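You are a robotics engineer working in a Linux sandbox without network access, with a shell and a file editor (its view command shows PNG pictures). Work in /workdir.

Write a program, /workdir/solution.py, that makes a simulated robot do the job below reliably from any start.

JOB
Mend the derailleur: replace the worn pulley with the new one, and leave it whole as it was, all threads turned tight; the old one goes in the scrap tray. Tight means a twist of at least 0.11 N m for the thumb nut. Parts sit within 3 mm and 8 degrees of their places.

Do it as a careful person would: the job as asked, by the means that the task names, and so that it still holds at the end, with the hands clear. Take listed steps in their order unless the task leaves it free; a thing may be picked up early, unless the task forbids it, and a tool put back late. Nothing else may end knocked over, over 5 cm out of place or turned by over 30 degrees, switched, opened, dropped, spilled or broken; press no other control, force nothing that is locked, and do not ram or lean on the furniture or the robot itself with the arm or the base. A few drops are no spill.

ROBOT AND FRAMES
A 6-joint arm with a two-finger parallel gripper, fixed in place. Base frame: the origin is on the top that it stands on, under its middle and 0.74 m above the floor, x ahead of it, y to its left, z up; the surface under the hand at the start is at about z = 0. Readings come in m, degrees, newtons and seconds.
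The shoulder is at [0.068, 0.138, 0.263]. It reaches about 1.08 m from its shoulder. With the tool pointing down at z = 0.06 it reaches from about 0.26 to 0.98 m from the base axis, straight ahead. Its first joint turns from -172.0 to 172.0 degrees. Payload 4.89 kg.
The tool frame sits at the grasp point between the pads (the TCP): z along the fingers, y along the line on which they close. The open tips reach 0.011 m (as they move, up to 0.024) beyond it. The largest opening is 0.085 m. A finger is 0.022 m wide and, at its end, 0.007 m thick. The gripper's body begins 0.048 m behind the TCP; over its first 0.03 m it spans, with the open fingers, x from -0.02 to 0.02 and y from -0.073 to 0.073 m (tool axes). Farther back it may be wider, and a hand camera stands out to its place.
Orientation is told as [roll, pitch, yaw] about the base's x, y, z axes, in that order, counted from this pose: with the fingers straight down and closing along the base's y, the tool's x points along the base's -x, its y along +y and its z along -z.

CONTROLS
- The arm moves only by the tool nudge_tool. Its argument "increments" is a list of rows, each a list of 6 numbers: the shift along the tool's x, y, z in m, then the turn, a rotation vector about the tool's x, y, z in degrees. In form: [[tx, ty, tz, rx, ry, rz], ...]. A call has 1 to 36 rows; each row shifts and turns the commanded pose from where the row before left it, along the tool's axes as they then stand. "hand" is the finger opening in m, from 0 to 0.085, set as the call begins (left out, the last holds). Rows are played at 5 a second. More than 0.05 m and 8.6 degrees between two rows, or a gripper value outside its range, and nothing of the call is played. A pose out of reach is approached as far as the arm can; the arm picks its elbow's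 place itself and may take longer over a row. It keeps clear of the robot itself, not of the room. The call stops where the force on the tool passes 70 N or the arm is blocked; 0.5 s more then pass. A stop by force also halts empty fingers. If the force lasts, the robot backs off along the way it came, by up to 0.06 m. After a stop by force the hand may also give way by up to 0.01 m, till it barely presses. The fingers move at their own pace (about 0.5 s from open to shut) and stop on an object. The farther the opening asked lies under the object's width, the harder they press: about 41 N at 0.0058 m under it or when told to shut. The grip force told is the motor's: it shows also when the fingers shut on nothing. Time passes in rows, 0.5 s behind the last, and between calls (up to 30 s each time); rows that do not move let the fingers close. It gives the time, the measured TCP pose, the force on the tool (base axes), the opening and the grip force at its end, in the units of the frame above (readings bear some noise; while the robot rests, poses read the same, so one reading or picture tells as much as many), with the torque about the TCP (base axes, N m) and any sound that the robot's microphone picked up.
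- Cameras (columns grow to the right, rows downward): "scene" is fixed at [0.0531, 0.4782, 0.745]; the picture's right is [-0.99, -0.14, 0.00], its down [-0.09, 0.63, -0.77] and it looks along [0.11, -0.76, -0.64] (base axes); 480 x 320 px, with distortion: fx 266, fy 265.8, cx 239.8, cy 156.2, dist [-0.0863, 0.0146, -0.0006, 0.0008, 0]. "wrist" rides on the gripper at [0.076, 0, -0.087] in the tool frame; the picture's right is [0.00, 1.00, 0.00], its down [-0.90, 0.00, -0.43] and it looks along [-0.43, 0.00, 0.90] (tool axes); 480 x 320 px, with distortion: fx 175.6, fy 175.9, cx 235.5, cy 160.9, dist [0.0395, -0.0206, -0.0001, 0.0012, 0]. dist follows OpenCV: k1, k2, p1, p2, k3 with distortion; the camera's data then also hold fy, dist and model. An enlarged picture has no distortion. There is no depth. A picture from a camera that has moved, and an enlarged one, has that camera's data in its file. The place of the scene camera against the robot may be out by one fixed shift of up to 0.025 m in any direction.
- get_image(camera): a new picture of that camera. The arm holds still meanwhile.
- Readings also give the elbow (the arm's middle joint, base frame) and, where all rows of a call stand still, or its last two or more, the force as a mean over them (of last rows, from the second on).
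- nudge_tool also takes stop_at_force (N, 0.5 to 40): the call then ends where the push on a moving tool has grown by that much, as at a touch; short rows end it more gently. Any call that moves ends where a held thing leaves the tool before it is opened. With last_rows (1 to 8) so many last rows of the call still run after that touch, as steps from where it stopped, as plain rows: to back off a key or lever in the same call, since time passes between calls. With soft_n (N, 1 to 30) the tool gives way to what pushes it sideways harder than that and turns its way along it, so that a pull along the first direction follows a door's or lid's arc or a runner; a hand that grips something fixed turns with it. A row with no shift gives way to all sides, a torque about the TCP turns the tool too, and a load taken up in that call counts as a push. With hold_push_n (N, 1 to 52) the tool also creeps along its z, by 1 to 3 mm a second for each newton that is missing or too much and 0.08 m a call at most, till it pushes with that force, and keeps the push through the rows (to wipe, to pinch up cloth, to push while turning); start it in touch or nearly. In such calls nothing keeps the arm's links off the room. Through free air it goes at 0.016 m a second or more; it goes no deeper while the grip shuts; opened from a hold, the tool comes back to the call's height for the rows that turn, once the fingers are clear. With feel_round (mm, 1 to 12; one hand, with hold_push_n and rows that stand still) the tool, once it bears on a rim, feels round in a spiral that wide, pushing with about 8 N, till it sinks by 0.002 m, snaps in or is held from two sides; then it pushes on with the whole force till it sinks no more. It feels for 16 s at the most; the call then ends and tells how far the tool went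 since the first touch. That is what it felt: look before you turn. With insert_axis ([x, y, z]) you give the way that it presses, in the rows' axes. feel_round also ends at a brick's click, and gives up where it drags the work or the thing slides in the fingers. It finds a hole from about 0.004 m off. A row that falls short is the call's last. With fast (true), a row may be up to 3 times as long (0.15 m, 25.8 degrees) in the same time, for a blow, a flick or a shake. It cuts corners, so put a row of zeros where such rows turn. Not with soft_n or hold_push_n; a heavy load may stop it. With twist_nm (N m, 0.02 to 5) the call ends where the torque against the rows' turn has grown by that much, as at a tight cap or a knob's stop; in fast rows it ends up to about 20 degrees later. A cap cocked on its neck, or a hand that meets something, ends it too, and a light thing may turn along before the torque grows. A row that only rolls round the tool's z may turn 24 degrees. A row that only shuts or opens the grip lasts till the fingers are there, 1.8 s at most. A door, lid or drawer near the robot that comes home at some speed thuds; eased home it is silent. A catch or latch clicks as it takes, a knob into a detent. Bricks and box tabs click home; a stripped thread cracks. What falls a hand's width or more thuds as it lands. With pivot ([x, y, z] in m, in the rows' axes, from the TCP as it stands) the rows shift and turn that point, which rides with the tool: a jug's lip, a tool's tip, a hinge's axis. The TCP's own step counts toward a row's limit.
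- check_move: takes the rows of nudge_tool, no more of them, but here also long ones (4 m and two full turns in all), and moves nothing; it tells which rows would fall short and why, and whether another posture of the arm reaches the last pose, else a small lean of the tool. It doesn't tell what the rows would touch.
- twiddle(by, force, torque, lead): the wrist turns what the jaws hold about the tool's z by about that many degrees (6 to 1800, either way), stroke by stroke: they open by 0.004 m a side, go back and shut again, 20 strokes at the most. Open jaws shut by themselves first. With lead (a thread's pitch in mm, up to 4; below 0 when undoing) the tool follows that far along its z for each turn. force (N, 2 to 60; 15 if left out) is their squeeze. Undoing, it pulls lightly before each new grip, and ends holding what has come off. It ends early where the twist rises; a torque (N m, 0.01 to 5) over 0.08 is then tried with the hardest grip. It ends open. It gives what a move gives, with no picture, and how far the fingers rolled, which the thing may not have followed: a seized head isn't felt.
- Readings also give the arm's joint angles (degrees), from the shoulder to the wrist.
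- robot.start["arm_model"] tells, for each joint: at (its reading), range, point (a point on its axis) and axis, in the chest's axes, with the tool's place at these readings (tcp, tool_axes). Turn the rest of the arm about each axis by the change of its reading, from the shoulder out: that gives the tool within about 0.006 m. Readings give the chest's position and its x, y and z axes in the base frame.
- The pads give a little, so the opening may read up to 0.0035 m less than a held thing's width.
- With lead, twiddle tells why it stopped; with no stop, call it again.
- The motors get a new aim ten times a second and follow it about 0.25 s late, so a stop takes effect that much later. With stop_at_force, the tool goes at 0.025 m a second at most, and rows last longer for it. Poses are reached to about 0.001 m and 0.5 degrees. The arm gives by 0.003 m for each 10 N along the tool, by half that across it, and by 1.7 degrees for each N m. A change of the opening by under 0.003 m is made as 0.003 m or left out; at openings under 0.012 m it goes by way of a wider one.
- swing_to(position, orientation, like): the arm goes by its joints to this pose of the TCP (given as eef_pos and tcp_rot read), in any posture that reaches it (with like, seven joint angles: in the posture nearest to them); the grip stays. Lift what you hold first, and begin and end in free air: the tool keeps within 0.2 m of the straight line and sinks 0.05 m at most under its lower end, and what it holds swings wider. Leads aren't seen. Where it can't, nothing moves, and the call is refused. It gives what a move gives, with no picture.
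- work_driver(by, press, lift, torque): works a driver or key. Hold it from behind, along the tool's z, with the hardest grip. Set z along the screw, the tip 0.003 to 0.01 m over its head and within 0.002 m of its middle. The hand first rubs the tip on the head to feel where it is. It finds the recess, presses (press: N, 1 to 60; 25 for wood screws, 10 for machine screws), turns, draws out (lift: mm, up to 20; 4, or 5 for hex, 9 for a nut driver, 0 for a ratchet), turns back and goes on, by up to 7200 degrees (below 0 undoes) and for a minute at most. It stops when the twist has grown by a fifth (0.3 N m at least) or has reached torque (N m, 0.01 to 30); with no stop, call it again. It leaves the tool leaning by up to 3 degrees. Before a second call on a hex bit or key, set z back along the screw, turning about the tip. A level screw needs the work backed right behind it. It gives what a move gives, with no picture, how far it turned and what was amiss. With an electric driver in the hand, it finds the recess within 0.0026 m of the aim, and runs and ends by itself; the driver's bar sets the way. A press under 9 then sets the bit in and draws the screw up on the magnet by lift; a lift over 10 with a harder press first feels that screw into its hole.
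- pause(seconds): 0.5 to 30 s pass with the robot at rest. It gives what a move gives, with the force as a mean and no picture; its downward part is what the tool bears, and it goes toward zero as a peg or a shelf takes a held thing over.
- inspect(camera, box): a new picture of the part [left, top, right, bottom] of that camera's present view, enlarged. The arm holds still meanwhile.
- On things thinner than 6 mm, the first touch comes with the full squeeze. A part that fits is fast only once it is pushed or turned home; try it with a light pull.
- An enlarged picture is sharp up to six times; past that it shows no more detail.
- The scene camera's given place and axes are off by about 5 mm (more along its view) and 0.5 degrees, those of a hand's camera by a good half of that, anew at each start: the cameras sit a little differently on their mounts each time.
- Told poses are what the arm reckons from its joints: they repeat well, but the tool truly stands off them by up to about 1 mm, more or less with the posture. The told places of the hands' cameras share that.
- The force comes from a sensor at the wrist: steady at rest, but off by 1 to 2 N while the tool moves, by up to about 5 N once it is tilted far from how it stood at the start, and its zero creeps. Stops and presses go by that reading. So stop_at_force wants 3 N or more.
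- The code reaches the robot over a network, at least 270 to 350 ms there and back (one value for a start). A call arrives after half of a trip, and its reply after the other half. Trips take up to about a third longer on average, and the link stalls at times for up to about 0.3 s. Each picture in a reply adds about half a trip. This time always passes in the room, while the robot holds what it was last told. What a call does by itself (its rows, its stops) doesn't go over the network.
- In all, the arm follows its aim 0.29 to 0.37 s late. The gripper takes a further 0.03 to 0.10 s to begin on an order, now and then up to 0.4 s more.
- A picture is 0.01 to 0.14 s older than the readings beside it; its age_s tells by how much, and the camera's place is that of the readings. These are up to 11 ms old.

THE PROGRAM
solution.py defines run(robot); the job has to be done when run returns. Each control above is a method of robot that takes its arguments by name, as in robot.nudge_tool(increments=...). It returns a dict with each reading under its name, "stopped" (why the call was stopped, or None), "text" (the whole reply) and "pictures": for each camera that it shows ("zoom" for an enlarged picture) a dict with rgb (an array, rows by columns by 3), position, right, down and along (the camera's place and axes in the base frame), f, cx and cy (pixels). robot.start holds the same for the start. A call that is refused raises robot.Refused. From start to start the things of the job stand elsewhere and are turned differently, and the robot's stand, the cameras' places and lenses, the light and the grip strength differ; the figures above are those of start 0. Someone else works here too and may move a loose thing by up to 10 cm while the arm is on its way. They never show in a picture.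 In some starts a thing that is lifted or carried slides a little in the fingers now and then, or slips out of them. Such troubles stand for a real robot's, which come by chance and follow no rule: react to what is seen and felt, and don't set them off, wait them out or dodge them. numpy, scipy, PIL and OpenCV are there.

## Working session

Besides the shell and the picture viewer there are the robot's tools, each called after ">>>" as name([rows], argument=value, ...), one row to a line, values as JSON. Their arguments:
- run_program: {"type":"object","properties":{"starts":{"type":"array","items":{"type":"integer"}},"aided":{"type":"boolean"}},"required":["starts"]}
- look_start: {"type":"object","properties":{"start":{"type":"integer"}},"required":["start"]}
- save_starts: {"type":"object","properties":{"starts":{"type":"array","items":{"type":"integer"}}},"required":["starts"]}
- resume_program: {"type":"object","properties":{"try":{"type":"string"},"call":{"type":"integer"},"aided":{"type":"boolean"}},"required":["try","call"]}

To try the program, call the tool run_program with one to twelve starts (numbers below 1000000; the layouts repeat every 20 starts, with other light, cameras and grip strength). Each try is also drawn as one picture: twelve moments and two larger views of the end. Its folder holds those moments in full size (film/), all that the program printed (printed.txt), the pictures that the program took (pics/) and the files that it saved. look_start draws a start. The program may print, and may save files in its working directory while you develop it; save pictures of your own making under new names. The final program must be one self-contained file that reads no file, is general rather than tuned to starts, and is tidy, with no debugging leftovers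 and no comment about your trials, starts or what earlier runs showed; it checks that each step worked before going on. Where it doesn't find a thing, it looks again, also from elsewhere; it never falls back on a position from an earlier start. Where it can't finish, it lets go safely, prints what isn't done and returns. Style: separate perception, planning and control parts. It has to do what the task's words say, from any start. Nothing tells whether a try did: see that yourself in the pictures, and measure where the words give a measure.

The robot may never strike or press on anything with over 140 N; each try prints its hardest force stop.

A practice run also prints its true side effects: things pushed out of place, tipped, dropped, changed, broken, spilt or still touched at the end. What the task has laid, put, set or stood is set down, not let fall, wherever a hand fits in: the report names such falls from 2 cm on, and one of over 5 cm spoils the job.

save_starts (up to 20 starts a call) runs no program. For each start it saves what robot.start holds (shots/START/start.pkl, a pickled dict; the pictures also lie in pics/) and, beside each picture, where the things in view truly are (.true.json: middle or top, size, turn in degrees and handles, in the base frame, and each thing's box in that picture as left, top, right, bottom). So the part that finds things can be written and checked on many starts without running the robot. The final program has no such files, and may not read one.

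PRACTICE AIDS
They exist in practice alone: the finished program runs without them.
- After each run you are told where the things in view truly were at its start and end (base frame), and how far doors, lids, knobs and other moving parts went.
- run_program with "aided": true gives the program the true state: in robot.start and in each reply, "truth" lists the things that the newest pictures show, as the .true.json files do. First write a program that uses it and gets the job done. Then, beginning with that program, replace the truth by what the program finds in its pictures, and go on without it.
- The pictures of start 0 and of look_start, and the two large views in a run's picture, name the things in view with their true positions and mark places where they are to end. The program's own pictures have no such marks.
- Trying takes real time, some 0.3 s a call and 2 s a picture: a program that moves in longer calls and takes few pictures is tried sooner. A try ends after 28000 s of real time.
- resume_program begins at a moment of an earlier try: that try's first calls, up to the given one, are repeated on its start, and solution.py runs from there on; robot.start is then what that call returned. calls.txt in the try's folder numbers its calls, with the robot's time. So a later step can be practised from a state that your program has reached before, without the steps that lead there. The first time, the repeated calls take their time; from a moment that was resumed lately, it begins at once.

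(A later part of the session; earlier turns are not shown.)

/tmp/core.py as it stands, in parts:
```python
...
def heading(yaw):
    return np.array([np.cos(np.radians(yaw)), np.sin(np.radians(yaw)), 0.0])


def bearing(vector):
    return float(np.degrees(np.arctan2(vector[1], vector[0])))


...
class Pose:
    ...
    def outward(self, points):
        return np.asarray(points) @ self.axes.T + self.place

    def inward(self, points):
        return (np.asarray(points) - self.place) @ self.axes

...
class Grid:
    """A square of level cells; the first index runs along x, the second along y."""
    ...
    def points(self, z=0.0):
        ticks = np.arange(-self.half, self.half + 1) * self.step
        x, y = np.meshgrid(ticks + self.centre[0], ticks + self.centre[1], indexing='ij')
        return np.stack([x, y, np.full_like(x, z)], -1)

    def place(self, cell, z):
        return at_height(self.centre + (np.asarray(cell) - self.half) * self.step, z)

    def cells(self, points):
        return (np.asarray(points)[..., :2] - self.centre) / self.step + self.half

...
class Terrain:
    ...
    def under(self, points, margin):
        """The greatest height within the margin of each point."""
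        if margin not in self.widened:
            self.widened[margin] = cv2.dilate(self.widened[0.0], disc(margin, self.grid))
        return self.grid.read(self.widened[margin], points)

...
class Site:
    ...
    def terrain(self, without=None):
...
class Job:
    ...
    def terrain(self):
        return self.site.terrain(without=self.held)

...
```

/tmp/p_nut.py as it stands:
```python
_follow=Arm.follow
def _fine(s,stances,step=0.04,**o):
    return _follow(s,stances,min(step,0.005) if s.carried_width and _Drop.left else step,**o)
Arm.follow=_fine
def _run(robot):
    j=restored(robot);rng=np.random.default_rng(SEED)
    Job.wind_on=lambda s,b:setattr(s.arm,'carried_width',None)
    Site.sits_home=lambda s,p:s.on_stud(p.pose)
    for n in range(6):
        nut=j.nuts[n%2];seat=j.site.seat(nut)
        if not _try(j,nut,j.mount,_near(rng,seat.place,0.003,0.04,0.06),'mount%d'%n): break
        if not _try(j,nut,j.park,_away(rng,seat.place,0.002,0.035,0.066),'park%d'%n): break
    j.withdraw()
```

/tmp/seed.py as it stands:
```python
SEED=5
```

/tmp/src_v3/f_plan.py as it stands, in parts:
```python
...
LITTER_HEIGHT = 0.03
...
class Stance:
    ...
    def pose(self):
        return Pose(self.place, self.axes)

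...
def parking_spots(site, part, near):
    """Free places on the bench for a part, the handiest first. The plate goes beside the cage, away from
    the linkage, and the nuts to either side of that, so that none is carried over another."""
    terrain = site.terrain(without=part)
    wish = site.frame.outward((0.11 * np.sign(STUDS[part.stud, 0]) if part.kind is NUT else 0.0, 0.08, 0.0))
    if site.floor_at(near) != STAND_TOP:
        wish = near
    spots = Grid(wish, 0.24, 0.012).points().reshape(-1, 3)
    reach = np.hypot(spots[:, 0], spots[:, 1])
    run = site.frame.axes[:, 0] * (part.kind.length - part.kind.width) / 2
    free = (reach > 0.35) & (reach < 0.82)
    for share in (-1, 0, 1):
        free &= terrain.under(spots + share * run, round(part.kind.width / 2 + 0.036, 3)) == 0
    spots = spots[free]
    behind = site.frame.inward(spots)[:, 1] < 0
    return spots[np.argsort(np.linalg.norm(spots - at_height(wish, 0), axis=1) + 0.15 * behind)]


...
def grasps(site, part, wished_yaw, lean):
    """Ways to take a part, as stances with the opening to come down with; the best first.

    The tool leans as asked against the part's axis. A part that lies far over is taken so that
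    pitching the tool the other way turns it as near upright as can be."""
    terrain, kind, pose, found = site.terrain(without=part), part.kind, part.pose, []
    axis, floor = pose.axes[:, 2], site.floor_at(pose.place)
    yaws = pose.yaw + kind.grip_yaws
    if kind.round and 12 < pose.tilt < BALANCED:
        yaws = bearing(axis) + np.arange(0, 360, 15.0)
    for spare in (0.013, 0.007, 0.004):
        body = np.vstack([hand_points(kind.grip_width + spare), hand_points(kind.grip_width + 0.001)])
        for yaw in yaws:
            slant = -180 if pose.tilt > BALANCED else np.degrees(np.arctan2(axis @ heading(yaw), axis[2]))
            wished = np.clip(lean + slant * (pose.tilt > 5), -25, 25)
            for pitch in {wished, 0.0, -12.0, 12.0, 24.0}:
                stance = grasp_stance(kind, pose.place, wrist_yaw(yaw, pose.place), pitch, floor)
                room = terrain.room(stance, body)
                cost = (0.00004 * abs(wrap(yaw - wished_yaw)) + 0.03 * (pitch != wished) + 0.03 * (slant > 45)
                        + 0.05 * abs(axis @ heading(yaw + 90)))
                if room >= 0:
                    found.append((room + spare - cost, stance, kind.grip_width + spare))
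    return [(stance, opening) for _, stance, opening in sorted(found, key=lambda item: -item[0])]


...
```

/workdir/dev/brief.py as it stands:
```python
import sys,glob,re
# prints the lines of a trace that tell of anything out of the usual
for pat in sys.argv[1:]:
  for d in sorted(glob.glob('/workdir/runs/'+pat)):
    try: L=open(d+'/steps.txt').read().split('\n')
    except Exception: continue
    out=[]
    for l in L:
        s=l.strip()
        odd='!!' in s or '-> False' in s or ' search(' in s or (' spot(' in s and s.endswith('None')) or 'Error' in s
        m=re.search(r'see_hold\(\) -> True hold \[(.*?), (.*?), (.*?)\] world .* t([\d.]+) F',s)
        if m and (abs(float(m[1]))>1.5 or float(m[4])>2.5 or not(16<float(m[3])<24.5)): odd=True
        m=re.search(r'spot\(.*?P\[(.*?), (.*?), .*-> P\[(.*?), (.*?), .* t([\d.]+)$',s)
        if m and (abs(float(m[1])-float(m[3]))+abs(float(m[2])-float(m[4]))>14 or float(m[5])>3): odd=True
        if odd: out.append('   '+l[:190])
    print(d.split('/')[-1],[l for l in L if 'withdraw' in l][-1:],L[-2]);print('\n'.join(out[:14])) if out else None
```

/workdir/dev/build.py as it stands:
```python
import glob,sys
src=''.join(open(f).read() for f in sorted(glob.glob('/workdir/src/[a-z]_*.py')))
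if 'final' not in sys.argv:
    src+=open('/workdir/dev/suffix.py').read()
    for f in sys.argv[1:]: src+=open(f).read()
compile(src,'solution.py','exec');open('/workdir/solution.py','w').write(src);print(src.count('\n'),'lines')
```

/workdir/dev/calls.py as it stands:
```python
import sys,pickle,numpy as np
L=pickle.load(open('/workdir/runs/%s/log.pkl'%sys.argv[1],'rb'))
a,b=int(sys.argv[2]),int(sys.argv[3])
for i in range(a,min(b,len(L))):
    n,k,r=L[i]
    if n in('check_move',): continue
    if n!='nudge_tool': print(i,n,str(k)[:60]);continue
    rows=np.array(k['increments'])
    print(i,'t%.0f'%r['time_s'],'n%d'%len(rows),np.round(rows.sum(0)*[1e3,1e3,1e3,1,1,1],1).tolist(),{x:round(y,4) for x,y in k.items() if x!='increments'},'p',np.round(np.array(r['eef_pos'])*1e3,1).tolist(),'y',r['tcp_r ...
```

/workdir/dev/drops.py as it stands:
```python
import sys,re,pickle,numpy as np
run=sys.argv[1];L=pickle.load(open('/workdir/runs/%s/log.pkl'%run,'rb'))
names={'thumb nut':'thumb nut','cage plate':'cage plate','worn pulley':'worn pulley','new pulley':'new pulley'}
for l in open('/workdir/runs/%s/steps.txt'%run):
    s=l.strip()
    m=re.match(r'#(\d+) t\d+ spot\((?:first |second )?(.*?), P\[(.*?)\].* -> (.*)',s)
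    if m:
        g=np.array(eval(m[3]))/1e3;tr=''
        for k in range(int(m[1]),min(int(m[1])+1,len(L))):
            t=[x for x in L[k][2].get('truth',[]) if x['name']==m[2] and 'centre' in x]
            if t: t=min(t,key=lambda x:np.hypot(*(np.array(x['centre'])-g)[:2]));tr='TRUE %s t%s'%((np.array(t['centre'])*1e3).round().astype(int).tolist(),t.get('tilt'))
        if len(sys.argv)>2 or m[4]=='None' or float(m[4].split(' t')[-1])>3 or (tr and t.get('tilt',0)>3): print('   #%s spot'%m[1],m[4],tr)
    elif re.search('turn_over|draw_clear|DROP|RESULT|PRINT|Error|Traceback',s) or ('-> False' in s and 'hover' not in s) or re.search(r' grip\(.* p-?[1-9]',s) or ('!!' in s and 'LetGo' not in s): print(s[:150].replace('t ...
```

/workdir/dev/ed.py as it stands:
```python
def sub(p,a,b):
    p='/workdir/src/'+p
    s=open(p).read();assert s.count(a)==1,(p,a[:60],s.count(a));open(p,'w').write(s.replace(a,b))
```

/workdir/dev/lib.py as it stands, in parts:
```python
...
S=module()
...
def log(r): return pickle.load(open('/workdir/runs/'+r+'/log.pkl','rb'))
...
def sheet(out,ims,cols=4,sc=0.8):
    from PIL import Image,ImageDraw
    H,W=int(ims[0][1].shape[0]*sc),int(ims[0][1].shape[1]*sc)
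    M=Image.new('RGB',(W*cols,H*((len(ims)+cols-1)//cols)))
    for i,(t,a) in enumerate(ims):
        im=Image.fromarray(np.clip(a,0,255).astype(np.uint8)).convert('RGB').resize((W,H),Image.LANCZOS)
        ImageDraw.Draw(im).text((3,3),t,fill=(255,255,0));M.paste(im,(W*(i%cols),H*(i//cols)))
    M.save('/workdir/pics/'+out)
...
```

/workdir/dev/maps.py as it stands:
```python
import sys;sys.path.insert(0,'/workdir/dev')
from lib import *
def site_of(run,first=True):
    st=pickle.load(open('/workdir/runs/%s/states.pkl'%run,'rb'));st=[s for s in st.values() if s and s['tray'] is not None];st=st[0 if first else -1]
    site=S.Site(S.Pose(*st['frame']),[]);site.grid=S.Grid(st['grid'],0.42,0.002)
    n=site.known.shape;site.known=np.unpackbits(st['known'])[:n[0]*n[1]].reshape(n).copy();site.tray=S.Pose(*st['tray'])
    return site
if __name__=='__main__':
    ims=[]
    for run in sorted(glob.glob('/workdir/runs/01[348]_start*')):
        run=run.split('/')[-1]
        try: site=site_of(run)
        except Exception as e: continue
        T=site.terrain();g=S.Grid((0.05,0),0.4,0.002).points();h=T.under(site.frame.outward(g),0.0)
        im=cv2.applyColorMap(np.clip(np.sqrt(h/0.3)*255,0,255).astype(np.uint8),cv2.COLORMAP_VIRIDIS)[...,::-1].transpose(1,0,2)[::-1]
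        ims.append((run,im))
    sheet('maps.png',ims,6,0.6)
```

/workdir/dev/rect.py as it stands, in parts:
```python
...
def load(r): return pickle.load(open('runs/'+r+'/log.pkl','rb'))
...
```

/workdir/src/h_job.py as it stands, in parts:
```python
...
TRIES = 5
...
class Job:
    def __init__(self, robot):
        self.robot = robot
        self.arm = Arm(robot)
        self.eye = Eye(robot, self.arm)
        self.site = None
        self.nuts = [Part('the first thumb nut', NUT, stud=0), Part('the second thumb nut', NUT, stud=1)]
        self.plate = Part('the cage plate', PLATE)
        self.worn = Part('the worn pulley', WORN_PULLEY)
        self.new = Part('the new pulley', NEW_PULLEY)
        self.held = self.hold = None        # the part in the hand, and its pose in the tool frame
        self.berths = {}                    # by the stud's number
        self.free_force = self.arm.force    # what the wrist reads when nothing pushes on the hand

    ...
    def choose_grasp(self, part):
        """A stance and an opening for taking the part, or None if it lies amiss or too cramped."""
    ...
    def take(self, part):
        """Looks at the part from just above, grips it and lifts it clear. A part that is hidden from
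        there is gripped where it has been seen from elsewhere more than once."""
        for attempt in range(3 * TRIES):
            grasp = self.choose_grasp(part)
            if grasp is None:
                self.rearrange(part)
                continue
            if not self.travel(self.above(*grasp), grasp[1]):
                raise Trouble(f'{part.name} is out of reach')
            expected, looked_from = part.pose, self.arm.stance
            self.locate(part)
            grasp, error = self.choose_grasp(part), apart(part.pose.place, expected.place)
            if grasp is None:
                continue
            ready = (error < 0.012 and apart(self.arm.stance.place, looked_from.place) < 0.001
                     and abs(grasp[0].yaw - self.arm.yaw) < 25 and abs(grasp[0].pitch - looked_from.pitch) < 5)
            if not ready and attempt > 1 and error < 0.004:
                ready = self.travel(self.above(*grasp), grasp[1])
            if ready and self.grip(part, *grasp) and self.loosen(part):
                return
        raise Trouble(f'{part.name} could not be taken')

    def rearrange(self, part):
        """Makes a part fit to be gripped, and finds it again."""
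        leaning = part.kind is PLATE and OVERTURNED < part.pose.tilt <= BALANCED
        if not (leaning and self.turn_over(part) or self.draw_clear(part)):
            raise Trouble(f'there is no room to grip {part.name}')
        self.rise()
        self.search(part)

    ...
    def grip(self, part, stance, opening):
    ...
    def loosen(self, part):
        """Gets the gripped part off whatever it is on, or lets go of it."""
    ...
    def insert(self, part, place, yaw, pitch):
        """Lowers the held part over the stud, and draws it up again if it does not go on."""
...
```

View /workdir/pics/look.png

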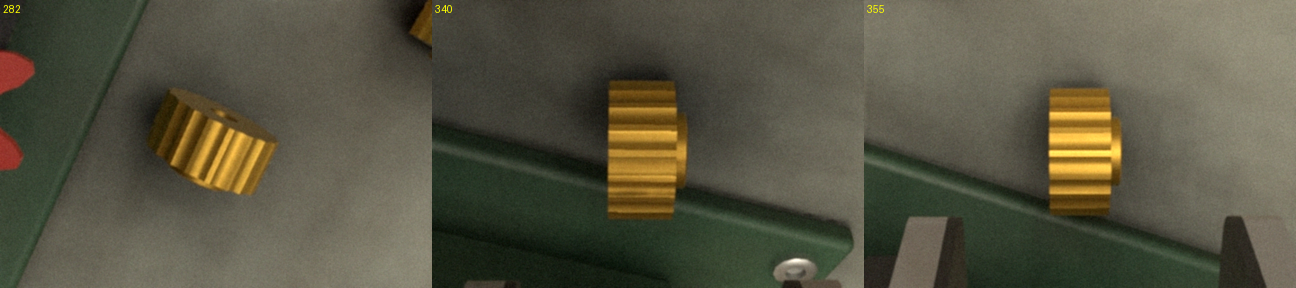

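```bash
cd /workdir && python - <<'E'
import sys;sys.path.insert(0,'dev')
from ed import sub
sub('f_plan.py','''        yaws = bearing(axis) + np.arange(0, 360, 15.0)
''','''        yaws = [yaw for yaw in bearing(axis) + np.arange(0, 360, 15.0) if abs(axis @ heading(yaw + 90)) < 0.45]
''')
sub('h_job.py','''        for attempt in range(3 * TRIES):
            grasp = self.choose_grasp(part)
            if grasp is None:
                self.rearrange(part)
                continue
''','''        misses = 0
        for attempt in range(4 * TRIES):
            grasp = self.choose_grasp(part)
            if grasp is None or (misses > 1 and part.pose.place[2] < LITTER_HEIGHT):
                self.rearrange(part)
                misses = 0
                continue
''')
sub('h_job.py','''            if ready and self.grip(part, *grasp) and self.loosen(part):
                return
''','''            if ready and self.grip(part, *grasp) and self.loosen(part):
                return
            misses += ready
''')
E
python dev/build.py /tmp/res.py dev/dropper.py /tmp/seed.py /tmp/p_nut.py
```

```text
2014 lines
```

>>> resume_program(try="032_start300", call=318, aided=true)

```text
start 300: the program ran to its end; ended at 1267 s after 613 calls; force stops 0; side effects: jw nut2 on the floor; picture: runs/034_start300/film.png
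truly, at the start (base frame, m): upper pulley middle [0.336, -0.09, 0.038], turned 180.0 degrees; new pulley middle [0.55, 0.024, 0.005], turned -42.0 degrees; cage plate middle [0.37, -0.09, 0.049], turned 180.0 degrees; thumb nut middle [0.404, -0.09, 0.052], turned 180.0 degrees; thumb nut middle [0.336, -0.09, 0.052], turned 180.0 degrees; worn pulley middle [0.404, -0.09, 0.038], turned 180.0 degrees; scrap tray top [0.67, -0.07, 0.004], turned 180.0 degrees
truly, at the end (base frame, m): upper pulley middle [0.336, -0.091, 0.038], turned -178.0 degrees; new pulley middle [0.404, -0.09, 0.038], turned -134.0 degrees; cage plate middle [0.37, -0.09, 0.049], turned 180.0 degrees; thumb nut middle [0.417, -0.003, 0.006], turned 87.0 degrees; thumb nut middle [-1.794, 0.105, -0.729], turned 111.0 degrees; worn pulley middle [0.671, -0.071, 0.009], turned -114.0 degrees; scrap tray top [0.67, -0.07, 0.004], turned 180.0 degrees; scrap tray middle [0.67, -0.07, 0.014], turned 180.0 degrees
```

```bash
cd /workdir && python dev/drops.py 034_start300 | grep -v "slipped out" | sed 's/the first thumb //;s/first thumb //' | cut -c1-110 | head -90
```

```text
DROP nut at P[56.4, 23.3, 69.1] y80.3 t0.6
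   #28 spot None TRUE [356, 1, 6] t0
   #32 spot P[432.2, 126.4, 8.9] y26.9 t62.6 TRUE [431, 126, 11] t90
   #39 spot P[432.1, 126.0, 11.3] y70.9 t87.2 TRUE [431, 126, 11] t90
   #45 spot P[432.1, 126.2, 11.1] y86.2 t88.8 TRUE [431, 126, 11] t90
#47 t584 grip(nut, S[441.1, 127.2, 30.4] y-173.3 p-25, 0.0346) -> True
PRINT nut: it was put down for a better grip
RESULT mount0 nut ok
DROP nut at P[56.1, 23.2, 69.1] y83.1 t0.6
   #105 spot None TRUE [356, 1, 6] t0
   #115 spot None TRUE [356, 1, 6] t0
   #119 spot P[265.5, 250.4, 11.0] y-55.9 t90.0 TRUE [267, 251, 11] t90
   #140 spot P[267.0, 251.7, 11.0] y-56.4 t89.6 TRUE [267, 251, 11] t90
RESULT park0 nut ok
DROP nut at P[-30.0, 18.3, 69.4] y83.1 t0.2
RESULT mount1 nut ok
DROP nut at P[-31.3, 13.5, 69.5] y103.5 t0.3
   #246 spot P[341.4, -51.3, 9.7] y-4.1 t157.9 TRUE [340, -51, 10] t157
   #250 spot None TRUE [340, -51, 10] t157
   #256 spot P[341.3, -51.4, 9.7] y-4.2 t157.9 TRUE [340, -51, 10] t157
   #261 spot None TRUE [340, -51, 10] t157
   #267 spot P[341.7, -51.3, 9.7] y14.5 t158.0 TRUE [340, -51, 10] t157
   #272 spot None TRUE [340, -51, 10] t157
   #278 spot P[341.5, -51.3, 9.7] y-4.2 t157.9 TRUE [340, -51, 10] t157
   #298 spot P[356.2, 0.4, 9.0] y-10.5 t55.8 TRUE [357, 0, 11] t90
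RESULT park1 nut ok
DROP nut at P[32.1, 4.1, 69.5] y27.7 t0.6
   #323 spot P[397.5, -29.3, 11.0] y-32.1 t90.5 TRUE [398, -28, 11] t90
   #328 spot P[398.5, -27.2, 11.1] y-33.0 t91.4 TRUE [398, -28, 11] t90
   #333 spot P[398.4, -27.9, 11.0] y-32.8 t89.8 TRUE [398, -28, 11] t90
PRINT nut: it was put down for a better grip
RESULT mount2 nut ok
DROP nut at P[46.6, 13.2, 69.4] y84.0 t1.2
RESULT park2 nut ok
   #436 spot P[357.7, -0.1, 11.0] y82.5 t89.4 TRUE [357, 0, 11] t90
PRINT nut: it was put down for a better grip
DROP nut at P[-29.5, 16.8, 69.5] y44.1 t0.2
   #485 spot P[349.8, -41.0, 5.8] y3.6 t93.0 TRUE [348, -44, 11] t90
   #489 spot P[348.3, -40.2, 6.3] y2.4 t94.9 TRUE [348, -44, 11] t90
   #494 spot P[348.9, -44.2, 11.1] y3.6 t91.0 TRUE [348, -44, 11] t90
   #515 spot P[349.1, -44.0, 11.1] y3.1 t91.2 TRUE [348, -44, 11] t90
#525 t1146 grip(nut, S[348.6, -35.0, 30.4] y93.2 p25, 0.0346) -> True
PRINT nut: it was put down for a better grip
RESULT mount3 nut ok
#567 t1206 move(nut, g) !! Trouble('nut is not to be found')
DROP nut at P[-33.6, 4.2, 69.5] y43.7 t0.5
#585 t1231 search(nut) !! Trouble('nut is not to be found')
RESULT park3 nut FAIL nut is not to be found
```

```bash
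cd /workdir && cat > /tmp/maps2.py <<'E'
import sys;sys.path.insert(0,'/workdir/dev')
from maps import *
ims=[]
for run in sorted(glob.glob('/workdir/runs/03[12]_start*')):
    run=run.split('/')[-1];site=site_of(run)
    st=pickle.load(open('/workdir/runs/%s/states.pkl'%run,'rb'));st=[s for s in st.values() if s and s['tray'] is not None]
    T=site.terrain();G=S.Grid((0.07,0.03),0.38,0.002);h=T.under(site.frame.outward(G.points()),0.0)
    im=cv2.applyColorMap(np.clip(np.sqrt(h/0.3)*255,0,255).astype(np.uint8),cv2.COLORMAP_VIRIDIS)[...,::-1].copy()
    for pose,_ in st[4]['parts'][:5]:
        p=site.frame.inward(pose[0])
        if p[2]<0.02:
            c=G.cells(p);cv2.circle(im,(int(c[1]),int(c[0])),50,(255,80,80),1);cv2.circle(im,(int(c[1]),int(c[0])),3,(255,255,255),-1)
    c=G.cells(site.frame.inward(np.zeros(3)));cv2.circle(im,(int(c[1]),int(c[0])),130,(255,255,255),1)
    ims.append((run[4:],im.transpose(1,0,2)[::-1]))
sheet('maps.png',ims,6,0.6)
E
python /tmp/maps2.py
```

```text
(no output)
```

View /workdir/pics/maps.png

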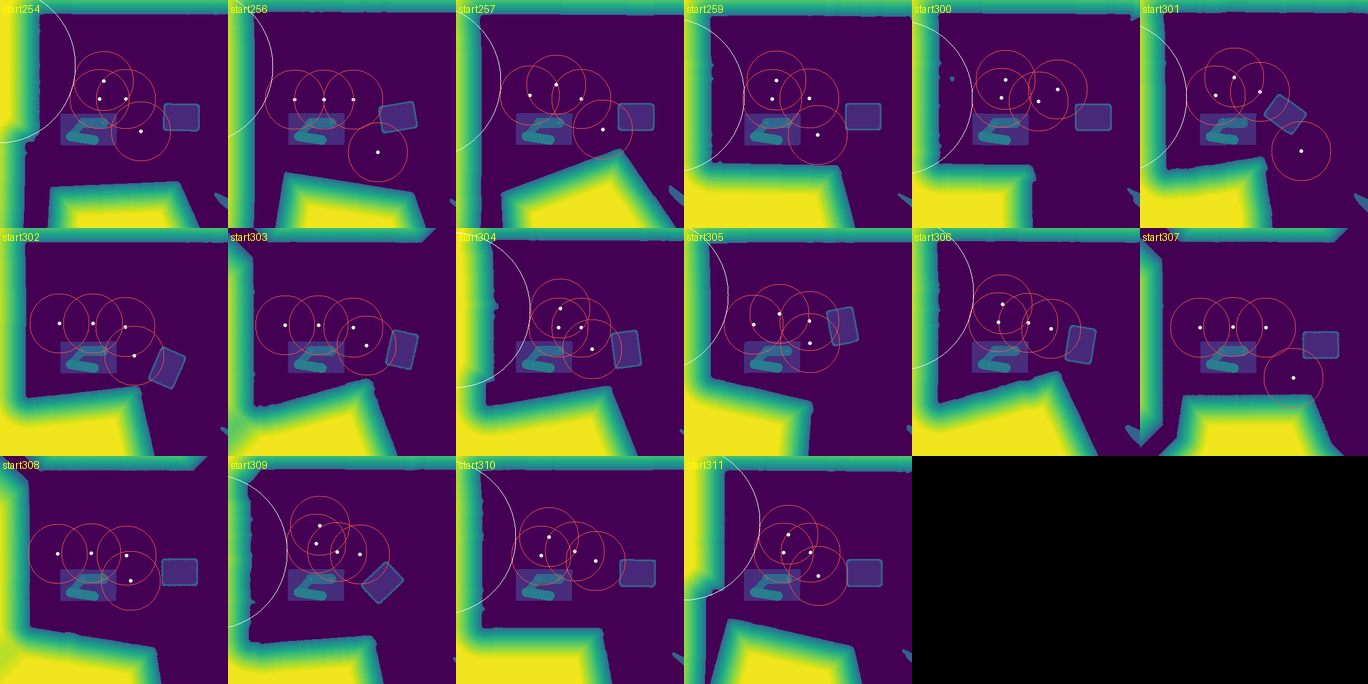

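```bash
cd /workdir && python - <<'E'
import sys;sys.path.insert(0,'dev')
from ed import sub
sub('f_plan.py','''free = (reach > 0.35) & (reach < 0.82)''','''free = (reach > 0.375) & (reach < 0.82)''')
E
rm -rf /tmp/src_v4; cp -r src /tmp/src_v4; python dev/build.py
```

```text
1950 lines
```

>>> run_program(starts=[312,313,314,315,316,317,318,319,324,331,329,321])

```text
start 312: the program ran to its end; ended at 41 s after 31 calls; force stops 0; side effects: none; picture: runs/035_start312/film.png
truly, at the start (base frame, m): upper pulley middle [0.19, 0.586, 0.038], turned -90.0 degrees; new pulley middle [0.154, 0.76, 0.005], turned 4.0 degrees; cage plate middle [0.19, 0.62, 0.049], turned -90.0 degrees; thumb nut middle [0.19, 0.654, 0.052], turned -90.0 degrees; thumb nut middle [0.19, 0.586, 0.052], turned -90.0 degrees; worn pulley middle [0.19, 0.654, 0.038], turned -90.0 degrees; scrap tray top [0.264, 0.769, 0.004], turned 91.0 degrees; leaflet middle [0.49, 0.569, 0.133], turned -85.0 degrees; lid middle [0.53, 0.02, 0.173], turned -70.0 degrees; spray can middle [0.53, 0.02, 0.089], turned -70.0 degrees
truly, at the end (base frame, m): upper pulley middle [0.19, 0.586, 0.038], turned -90.0 degrees; new pulley middle [0.154, 0.76, 0.005], turned 4.0 degrees; cage plate middle [0.19, 0.62, 0.049], turned -90.0 degrees; thumb nut middle [0.19, 0.654, 0.052], turned -90.0 degrees; thumb nut middle [0.19, 0.586, 0.052], turned -90.0 degrees; worn pulley middle [0.19, 0.654, 0.038], turned -90.0 degrees; scrap tray top [0.264, 0.769, 0.004], turned 91.0 degrees; lid middle [0.53, 0.02, 0.173], turned -70.0 degrees; spray can middle [0.53, 0.02, 0.089], turned -70.0 degrees; leaflet middle [0.49, 0.569, 0.133], turned -85.0 degrees
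Stopped: no derailleur is in sight. Not done: find the derailleur; find the new pulley and the scrap tray; measure the derailleur; take off the first thumb nut; take off the second thumb nut; take off the cage plate; check where the scrap tray is; lay the worn pulley in the scrap tray; fit the new pulley; put the cage plate back; put back and tighten the second thumb nut; put back and tighten the first thumb nut; check the scrap tray.

start 313: the program ran to its end; ended at 1214 s after 592 calls; force stops 0; side effects: none; picture: runs/035_start313/film.png
truly, at the start (base frame, m): upper pulley middle [0.139, -0.266, 0.038], turned 135.0 degrees; new pulley middle [0.26, -0.335, 0.005], turned 119.0 degrees; cage plate middle [0.163, -0.29, 0.049], turned 135.0 degrees; thumb nut middle [0.187, -0.314, 0.052], turned 135.0 degrees; thumb nut middle [0.139, -0.266, 0.052], turned 135.0 degrees; worn pulley middle [0.187, -0.314, 0.038], turned 135.0 degrees; scrap tray top [0.389, -0.488, 0.004], turned 135.0 degrees; scrap tray middle [0.389, -0.488, 0.014], turned 135.0 degrees
truly, at the end (base frame, m): worn pulley middle [0.388, -0.49, 0.009], turned -159.0 degrees; scrap tray top [0.389, -0.488, 0.004], turned 135.0 degrees; scrap tray middle [0.389, -0.488, 0.014], turned 135.0 degrees; leaflet middle [0.002, -0.421, 0.133], turned 134.0 degrees
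The derailleur is mended.

start 314: the program ran to its end; ended at 1033 s after 551 calls; force stops 0; side effects: none; picture: runs/035_start314/film.png
truly, at the start (base frame, m): upper pulley middle [0.286, -0.19, 0.038], turned 180.0 degrees; new pulley middle [0.485, -0.216, 0.005], turned 18.0 degrees; cage plate middle [0.32, -0.19, 0.049], turned 180.0 degrees; thumb nut middle [0.354, -0.19, 0.052], turned 180.0 degrees; thumb nut middle [0.286, -0.19, 0.052], turned 180.0 degrees; worn pulley middle [0.354, -0.19, 0.038], turned 180.0 degrees; scrap tray top [0.62, -0.17, 0.004], turned 180.0 degrees
truly, at the end (base frame, m): upper pulley middle [0.286, -0.19, 0.038], turned -180.0 degrees; new pulley middle [0.354, -0.19, 0.038], turned -74.0 degrees; cage plate middle [0.32, -0.19, 0.049], turned -180.0 degrees; thumb nut middle [0.354, -0.19, 0.052], turned -156.0 degrees; thumb nut middle [0.286, -0.19, 0.052], turned -115.0 degrees; worn pulley middle [0.618, -0.17, 0.009], turned -112.0 degrees; scrap tray top [0.62, -0.17, 0.004], turned 180.0 degrees; scrap tray middle [0.62, -0.17, 0.014], turned 180.0 degrees; leaflet middle [0.397, -0.49, 0.133], turned -177.0 degrees
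the first thumb nut: it slipped out of the fingers
The derailleur is mended.

start 315: the program ran to its end; ended at 992 s after 537 calls; force stops 0; side effects: none; picture: runs/035_start315/film.png
truly, at the start (base frame, m): upper pulley middle [0.422, -0.407, 0.038], turned 135.0 degrees; new pulley middle [0.582, -0.54, 0.005], turned -88.0 degrees; cage plate middle [0.446, -0.431, 0.049], turned 135.0 degrees; thumb nut middle [0.47, -0.455, 0.052], turned 135.0 degrees; thumb nut middle [0.422, -0.407, 0.052], turned 135.0 degrees; worn pulley middle [0.47, -0.455, 0.038], turned 135.0 degrees; scrap tray top [0.672, -0.629, 0.004], turned 135.0 degrees; leaflet middle [0.188, -0.478, 0.133], turned 139.0 degrees
truly, at the end (base frame, m): cage plate middle [0.446, -0.431, 0.049], turned 135.0 degrees; worn pulley middle [0.672, -0.631, 0.009], turned -159.0 degrees; scrap tray top [0.672, -0.629, 0.004], turned 135.0 degrees; scrap tray middle [0.672, -0.629, 0.014], turned 135.0 degrees
The derailleur is mended.

start 316: the program ran to its end; ended at 969 s after 541 calls; force stops 0; side effects: none; picture: runs/035_start316/film.png
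truly, at the start (base frame, m): upper pulley middle [0.386, -0.19, 0.038], turned 180.0 degrees; new pulley middle [0.611, -0.284, 0.005], turned 6.0 degrees; cage plate middle [0.42, -0.19, 0.049], turned 180.0 degrees; thumb nut middle [0.454, -0.19, 0.052], turned 180.0 degrees; thumb nut middle [0.386, -0.19, 0.052], turned 180.0 degrees; worn pulley middle [0.454, -0.19, 0.038], turned 180.0 degrees; scrap tray top [0.675, -0.168, 0.004], turned 9.0 degrees; scrap tray middle [0.675, -0.168, 0.014], turned 9.0 degrees
truly, at the end (base frame, m): upper pulley middle [0.386, -0.19, 0.038], turned 180.0 degrees; new pulley middle [0.454, -0.19, 0.038], turned -106.0 degrees; cage plate middle [0.42, -0.19, 0.049], turned -180.0 degrees; thumb nut middle [0.454, -0.19, 0.052], turned -157.0 degrees; thumb nut middle [0.386, -0.19, 0.052], turned -136.0 degrees; worn pulley middle [0.676, -0.168, 0.009], turned -105.0 degrees; scrap tray top [0.675, -0.168, 0.004], turned 9.0 degrees; scrap tray middle [0.675, -0.168, 0.014], turned 9.0 degrees; leaflet middle [0.496, -0.479, 0.133], turned 171.0 degrees
The derailleur is mended.

start 317: the program ran to its end; ended at 989 s after 546 calls; force stops 0; side effects: none; picture: runs/035_start317/film.png
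truly, at the start (base frame, m): upper pulley middle [0.386, -0.14, 0.038], turned 180.0 degrees; new pulley middle [0.606, -0.164, 0.005], turned 23.0 degrees; cage plate middle [0.42, -0.14, 0.049], turned 180.0 degrees; thumb nut middle [0.454, -0.14, 0.052], turned 180.0 degrees; thumb nut middle [0.386, -0.14, 0.052], turned 180.0 degrees; worn pulley middle [0.454, -0.14, 0.038], turned 180.0 degrees; scrap tray top [0.72, -0.12, 0.004], turned 180.0 degrees
truly, at the end (base frame, m): upper pulley middle [0.386, -0.14, 0.038], turned -180.0 degrees; new pulley middle [0.454, -0.14, 0.038], turned -24.0 degrees; cage plate middle [0.42, -0.14, 0.049], turned 180.0 degrees; thumb nut middle [0.454, -0.14, 0.052], turned -152.0 degrees; thumb nut middle [0.386, -0.14, 0.052], turned -136.0 degrees; worn pulley middle [0.717, -0.121, 0.009], turned -114.0 degrees; scrap tray top [0.72, -0.12, 0.004], turned -180.0 degrees; scrap tray middle [0.72, -0.12, 0.014], turned -180.0 degrees; leaflet middle [0.496, -0.393, 0.133], turned -159.0 degrees
The derailleur is mended.

start 318: the program ran to its end; ended at 1135 s after 582 calls; force stops 0; side effects: none; picture: runs/035_start318/film.png
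truly, at the start (base frame, m): upper pulley middle [0.139, -0.266, 0.038], turned 135.0 degrees; new pulley middle [0.362, -0.276, 0.005], turned 52.0 degrees; cage plate middle [0.163, -0.29, 0.049], turned 135.0 degrees; thumb nut middle [0.187, -0.314, 0.052], turned 135.0 degrees; thumb nut middle [0.139, -0.266, 0.052], turned 135.0 degrees; worn pulley middle [0.187, -0.314, 0.038], turned 135.0 degrees; scrap tray top [0.389, -0.488, 0.004], turned 135.0 degrees; scrap tray middle [0.389, -0.488, 0.014], turned 135.0 degrees; leaflet middle [0.0, -0.483, 0.133], turned 136.0 degrees
truly, at the end (base frame, m): upper pulley middle [0.139, -0.266, 0.038], turned 135.0 degrees; new pulley middle [0.187, -0.314, 0.038], turned -37.0 degrees; cage plate middle [0.162, -0.29, 0.049], turned 135.0 degrees; thumb nut middle [0.187, -0.314, 0.052], turned 180.0 degrees; thumb nut middle [0.139, -0.266, 0.052], turned -165.0 degrees; worn pulley middle [0.389, -0.49, 0.009], turned -159.0 degrees; scrap tray top [0.389, -0.488, 0.004], turned 135.0 degrees; scrap tray middle [0.389, -0.488, 0.014], turned 135.0 degrees; leaflet middle [0.0, -0.483, 0.133], turned 136.0 degrees
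The derailleur is mended.

start 319: the program ran to its end; ended at 924 s after 533 calls; force stops 0; side effects: none; picture: runs/035_start319/film.png
truly, at the start (base frame, m): upper pulley middle [0.336, -0.09, 0.038], turned 180.0 degrees; new pulley middle [0.512, -0.133, 0.005], turned 64.0 degrees; cage plate middle [0.37, -0.09, 0.049], turned 180.0 degrees; thumb nut middle [0.404, -0.09, 0.052], turned 180.0 degrees; thumb nut middle [0.336, -0.09, 0.052], turned 180.0 degrees; worn pulley middle [0.404, -0.09, 0.038], turned 180.0 degrees; scrap tray top [0.67, -0.07, 0.004], turned 180.0 degrees; leaflet middle [0.361, -0.329, 0.133], turned 179.0 degrees; scrap tray middle [0.67, -0.07, 0.014], turned 180.0 degrees
truly, at the end (base frame, m): upper pulley middle [0.336, -0.09, 0.038], turned 180.0 degrees; new pulley middle [0.404, -0.09, 0.038], turned -41.0 degrees; cage plate middle [0.37, -0.09, 0.049], turned -180.0 degrees; thumb nut middle [0.404, -0.09, 0.052], turned -151.0 degrees; thumb nut middle [0.336, -0.09, 0.052], turned -136.0 degrees; worn pulley middle [0.667, -0.071, 0.009], turned -114.0 degrees; scrap tray top [0.67, -0.07, 0.004], turned 180.0 degrees; scrap tray middle [0.67, -0.07, 0.014], turned 180.0 degrees; leaflet middle [0.361, -0.329, 0.133], turned 179.0 degrees
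The derailleur is mended.

start 324: the program ran to its end; ended at 1135 s after 547 calls; force stops 0; side effects: none; picture: runs/035_start324/film.png
truly, at the start (base frame, m): upper pulley middle [0.286, -0.14, 0.038], turned 180.0 degrees; new pulley middle [0.468, -0.131, 0.005], turned 44.0 degrees; cage plate middle [0.32, -0.14, 0.049], turned 180.0 degrees; thumb nut middle [0.354, -0.14, 0.052], turned 180.0 degrees; thumb nut middle [0.286, -0.14, 0.052], turned 180.0 degrees; worn pulley middle [0.354, -0.14, 0.038], turned 180.0 degrees; scrap tray top [0.579, -0.133, 0.004], turned 98.0 degrees; scrap tray middle [0.579, -0.133, 0.014], turned 98.0 degrees; leaflet middle [0.329, -0.385, 0.133], turned -170.0 degrees
truly, at the end (base frame, m): upper pulley middle [0.286, -0.14, 0.038], turned 180.0 degrees; new pulley middle [0.354, -0.14, 0.038], turned 41.0 degrees; cage plate middle [0.32, -0.14, 0.049], turned -180.0 degrees; thumb nut middle [0.354, -0.14, 0.052], turned -152.0 degrees; thumb nut middle [0.286, -0.14, 0.052], turned -135.0 degrees; worn pulley middle [0.579, -0.135, 0.009], turned 164.0 degrees; scrap tray top [0.579, -0.133, 0.004], turned 98.0 degrees; scrap tray middle [0.579, -0.133, 0.014], turned 98.0 degrees; leaflet middle [0.329, -0.385, 0.133], turned -170.0 degrees
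The derailleur is mended.

start 331: the program ran to its end; ended at 933 s after 525 calls; force stops 0; side effects: none; picture: runs/035_start331/film.png
truly, at the start (base frame, m): upper pulley middle [0.286, -0.19, 0.038], turned 180.0 degrees; new pulley middle [0.463, -0.18, 0.005], turned -88.0 degrees; cage plate middle [0.32, -0.19, 0.049], turned 180.0 degrees; thumb nut middle [0.354, -0.19, 0.052], turned 180.0 degrees; thumb nut middle [0.286, -0.19, 0.052], turned 180.0 degrees; worn pulley middle [0.354, -0.19, 0.038], turned 180.0 degrees; scrap tray top [0.62, -0.17, 0.004], turned 180.0 degrees; leaflet middle [0.345, -0.464, 0.133], turned 167.0 degrees
truly, at the end (base frame, m): upper pulley middle [0.286, -0.19, 0.038], turned -180.0 degrees; new pulley middle [0.354, -0.19, 0.038], turned -172.0 degrees; cage plate middle [0.32, -0.19, 0.049], turned 180.0 degrees; thumb nut middle [0.354, -0.19, 0.052], turned -156.0 degrees; thumb nut middle [0.286, -0.19, 0.052], turned -136.0 degrees; worn pulley middle [0.621, -0.171, 0.009], turned -114.0 degrees; scrap tray top [0.62, -0.17, 0.004], turned -180.0 degrees; scrap tray middle [0.62, -0.17, 0.014], turned -180.0 degrees; leaflet middle [0.345, -0.464, 0.133], turned 167.0 degrees
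The derailleur is mended.

start 329: the program ran to its end; ended at 990 s after 533 calls; force stops 0; side effects: none; picture: runs/035_start329/film.png
truly, at the start (base frame, m): upper pulley middle [0.336, -0.09, 0.038], turned 180.0 degrees; new pulley middle [0.428, 0.002, 0.005], turned 154.0 degrees; cage plate middle [0.37, -0.09, 0.049], turned 180.0 degrees; thumb nut middle [0.404, -0.09, 0.052], turned 180.0 degrees; thumb nut middle [0.336, -0.09, 0.052], turned 180.0 degrees; worn pulley middle [0.404, -0.09, 0.038], turned 180.0 degrees; scrap tray top [0.575, -0.099, 0.004], turned 44.0 degrees; scrap tray middle [0.575, -0.099, 0.014], turned 44.0 degrees
truly, at the end (base frame, m): upper pulley middle [0.336, -0.09, 0.038], turned -180.0 degrees; new pulley middle [0.404, -0.09, 0.038], turned -172.0 degrees; cage plate middle [0.37, -0.09, 0.049], turned 180.0 degrees; thumb nut middle [0.404, -0.09, 0.052], turned -173.0 degrees; thumb nut middle [0.336, -0.09, 0.052], turned -135.0 degrees; worn pulley middle [0.577, -0.099, 0.009], turned 109.0 degrees; scrap tray top [0.575, -0.099, 0.004], turned 44.0 degrees; scrap tray middle [0.575, -0.099, 0.014], turned 44.0 degrees; leaflet middle [0.337, -0.39, 0.133], turned -176.0 degrees
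The derailleur is mended.

start 321: the program ran to its end; ended at 1032 s after 552 calls; force stops 0; side effects: none; picture: runs/035_start321/film.png
truly, at the start (base frame, m): upper pulley middle [0.386, -0.09, 0.038], turned 180.0 degrees; new pulley middle [0.659, -0.185, 0.005], turned 94.0 degrees; cage plate middle [0.42, -0.09, 0.049], turned 180.0 degrees; thumb nut middle [0.454, -0.09, 0.052], turned 180.0 degrees; thumb nut middle [0.386, -0.09, 0.052], turned 180.0 degrees; worn pulley middle [0.454, -0.09, 0.038], turned 180.0 degrees; scrap tray top [0.599, -0.063, 0.004], turned 144.0 degrees; scrap tray middle [0.599, -0.063, 0.014], turned 144.0 degrees
truly, at the end (base frame, m): upper pulley middle [0.386, -0.09, 0.038], turned -180.0 degrees; new pulley middle [0.454, -0.09, 0.038], turned 41.0 degrees; cage plate middle [0.421, -0.09, 0.049], turned -180.0 degrees; thumb nut middle [0.454, -0.09, 0.052], turned 62.0 degrees; thumb nut middle [0.386, -0.09, 0.052], turned 70.0 degrees; worn pulley middle [0.599, -0.063, 0.009], turned -151.0 degrees; scrap tray top [0.599, -0.063, 0.004], turned 144.0 degrees; scrap tray middle [0.599, -0.063, 0.014], turned 144.0 degrees; leaflet middle [0.325, -0.33, 0.133], turned -171.0 degrees
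The derailleur is mended.
```

```bash
cd /workdir; python dev/brief.py '035*' | cut -c1-170
```

```text
035_start312 ['#32 t40 withdraw() -> None'] cpu 4 s
   #1 t0 find_derailleur() !! Trouble('no derailleur is in sight')
035_start313 ['#591 t1209 withdraw() -> None'] cpu 17 s
035_start314 ['#550 t1028 withdraw() -> None'] cpu 17 s
      #270 t512 see_hold() -> True hold [-1.6, 0.6, 18.2] world P[617.2, -169.0, 40.7] y117.6 t0.5 F[0.3, 0.3, -0.2] w0.0483 g41.9
    #426 t792 take(first thumb nut) !! LetGo('it slipped out of the fingers')
     #435 t804 lift() !! LetGo('it slipped out of the fingers')
    #437 t809 search(first thumb nut) -> None
035_start315 ['#536 t987 withdraw() -> None'] cpu 16 s
035_start316 ['#540 t964 withdraw() -> None'] cpu 16 s
035_start317 ['#545 t984 withdraw() -> None'] cpu 17 s
      #127 t226 see_hold() -> True hold [-1.0, -0.7, 21.5] world P[531.0, -60.6, 41.7] y79.4 t2.7 F[-0.4, 0.1, 0.0] w0.0216 g39.2
035_start318 ['#581 t1130 withdraw() -> None'] cpu 16 s
     #321 t592 see_hold() -> True hold [0.6, 0.4, 16.0] world P[188.3, -314.5, 68.0] y-69.7 t0.6 F[0.5, -0.6, -0.7] w0.0489 g41.8
035_start319 ['#532 t919 withdraw() -> None'] cpu 16 s
     #276 t466 spot(new pulley, P[503.9, -126.9, 12.0] y0.0 t0.0) -> None
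     #277 t466 search(new pulley) -> None
035_start321 ['#551 t1026 withdraw() -> None'] cpu 16 s
     #283 t511 spot(new pulley, P[647.4, -183.4, 12.0] y0.0 t0.0) -> P[658.7, -186.2, 5.0] y-4.2 t0.0
035_start324 ['#546 t1130 withdraw() -> None'] cpu 16 s
035_start329 ['#532 t985 withdraw() -> None'] cpu 15 s
035_start331 ['#524 t928 withdraw() -> None'] cpu 15 s
```

```bash
cd /workdir && cat runs/035_start312/steps.txt | cut -c1-200; python dev/calls.py 035_start312 1 32 | cut -c1-150; python - <<'E'
import sys;sys.path.insert(0,'/workdir/dev')
from lib import *
L=log('035_start312');ims=[(k,np.asarray(L[0][2]['pictures'][k]['rgb'])) for k in ('scene','wrist')]
for i,e in enumerate(L):
    if e[0] in('inspect','get_image'):
        p=e[2]['pictures'];ims.append((str(i),np.asarray((p.get('zoom') or p['wrist'])['rgb'])))
sheet('look.png',ims,4,0.75)
E
```

```text
#1 t0 find_derailleur() !! Trouble('no derailleur is in sight')
 #5 t6 see_nuts(P[189.0, 621.0, 0.0] y90.0 t0.0) -> None
 #6 t6 see_nuts(P[231.0, 589.0, 0.0] y-90.0 t0.0) -> None
#32 t40 withdraw() -> None
cpu 4 s
1 t2 n1 [0.0, 0.0, 0.0, 0.0, 0.0, 0.0] {'hand': 0.085} p [497.3, 355.6, 367.4] y 0.1 F [0.2, 0.0, 0.0] T [0.01, 0.03, 0.0] w 0.0853 g 0.1  
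3 t6 n14 [38.6, 327.6, 17.4, 0.0, 0.0, -97.4] {} p [203.9, 586.4, 349.9] y 97.7 F [-0.1, -0.1, 0.5] T [0.05, -0.01, 0.0] w 0.0853 g 0.1  
4 get_image {'camera': 'wrist'}
5 inspect {'camera': 'wrist', 'box': [201, 105, 281, 159]}
6 inspect {'camera': 'wrist', 'box': [182, 87, 265, 143]}
8 t14 n17 [225.8, -549.7, 0.0, 0.0, 0.0, 97.5] {} p [533.0, 0.6, 349.6] y 0.0 F [-0.1, -0.5, 0.1] T [0.06, 0.0, 0.0] w 0.0853 g 0.0  
9 get_image {'camera': 'wrist'}
11 t18 n12 [15.9, -436.2, 0.0, 0.0, 0.0, 50.0] {} p [341.9, -408.1, 349.2] y -49.9 F [0.3, -0.2, 0.3] T [0.0, 0.05, 0.0] w 0.0853 g 0.1  
12 get_image {'camera': 'wrist'}
14 t25 n21 [29.8, 716.5, 0.0, 0.0, 0.0, -100.0] {} p [342.9, 408.4, 350.0] y 50.0 F [0.5, 0.2, 0.7] T [-0.04, 0.06, 0.02] w 0.0853 g 0.1  
15 get_image {'camera': 'wrist'}
22 t32 n12 [15.9, 436.3, 0.0, 0.0, 0.0, -50.0] {} p [-92.4, 524.1, 350.0] y 100.0 F [0.1, -0.2, 0.6] T [0.0, 0.02, -0.01] w 0.0853 g 0.1  
23 get_image {'camera': 'wrist'}
30 t40 n17 [23.2, -603.4, 0.0, 0.0, 0.0, 75.0] {} p [482.5, 226.0, 349.5] y 24.8 F [1.0, -0.3, -0.2] T [0.03, 0.14, 0.02] w 0.0853 g 0.1  
31 get_image {'camera': 'wrist'}
```

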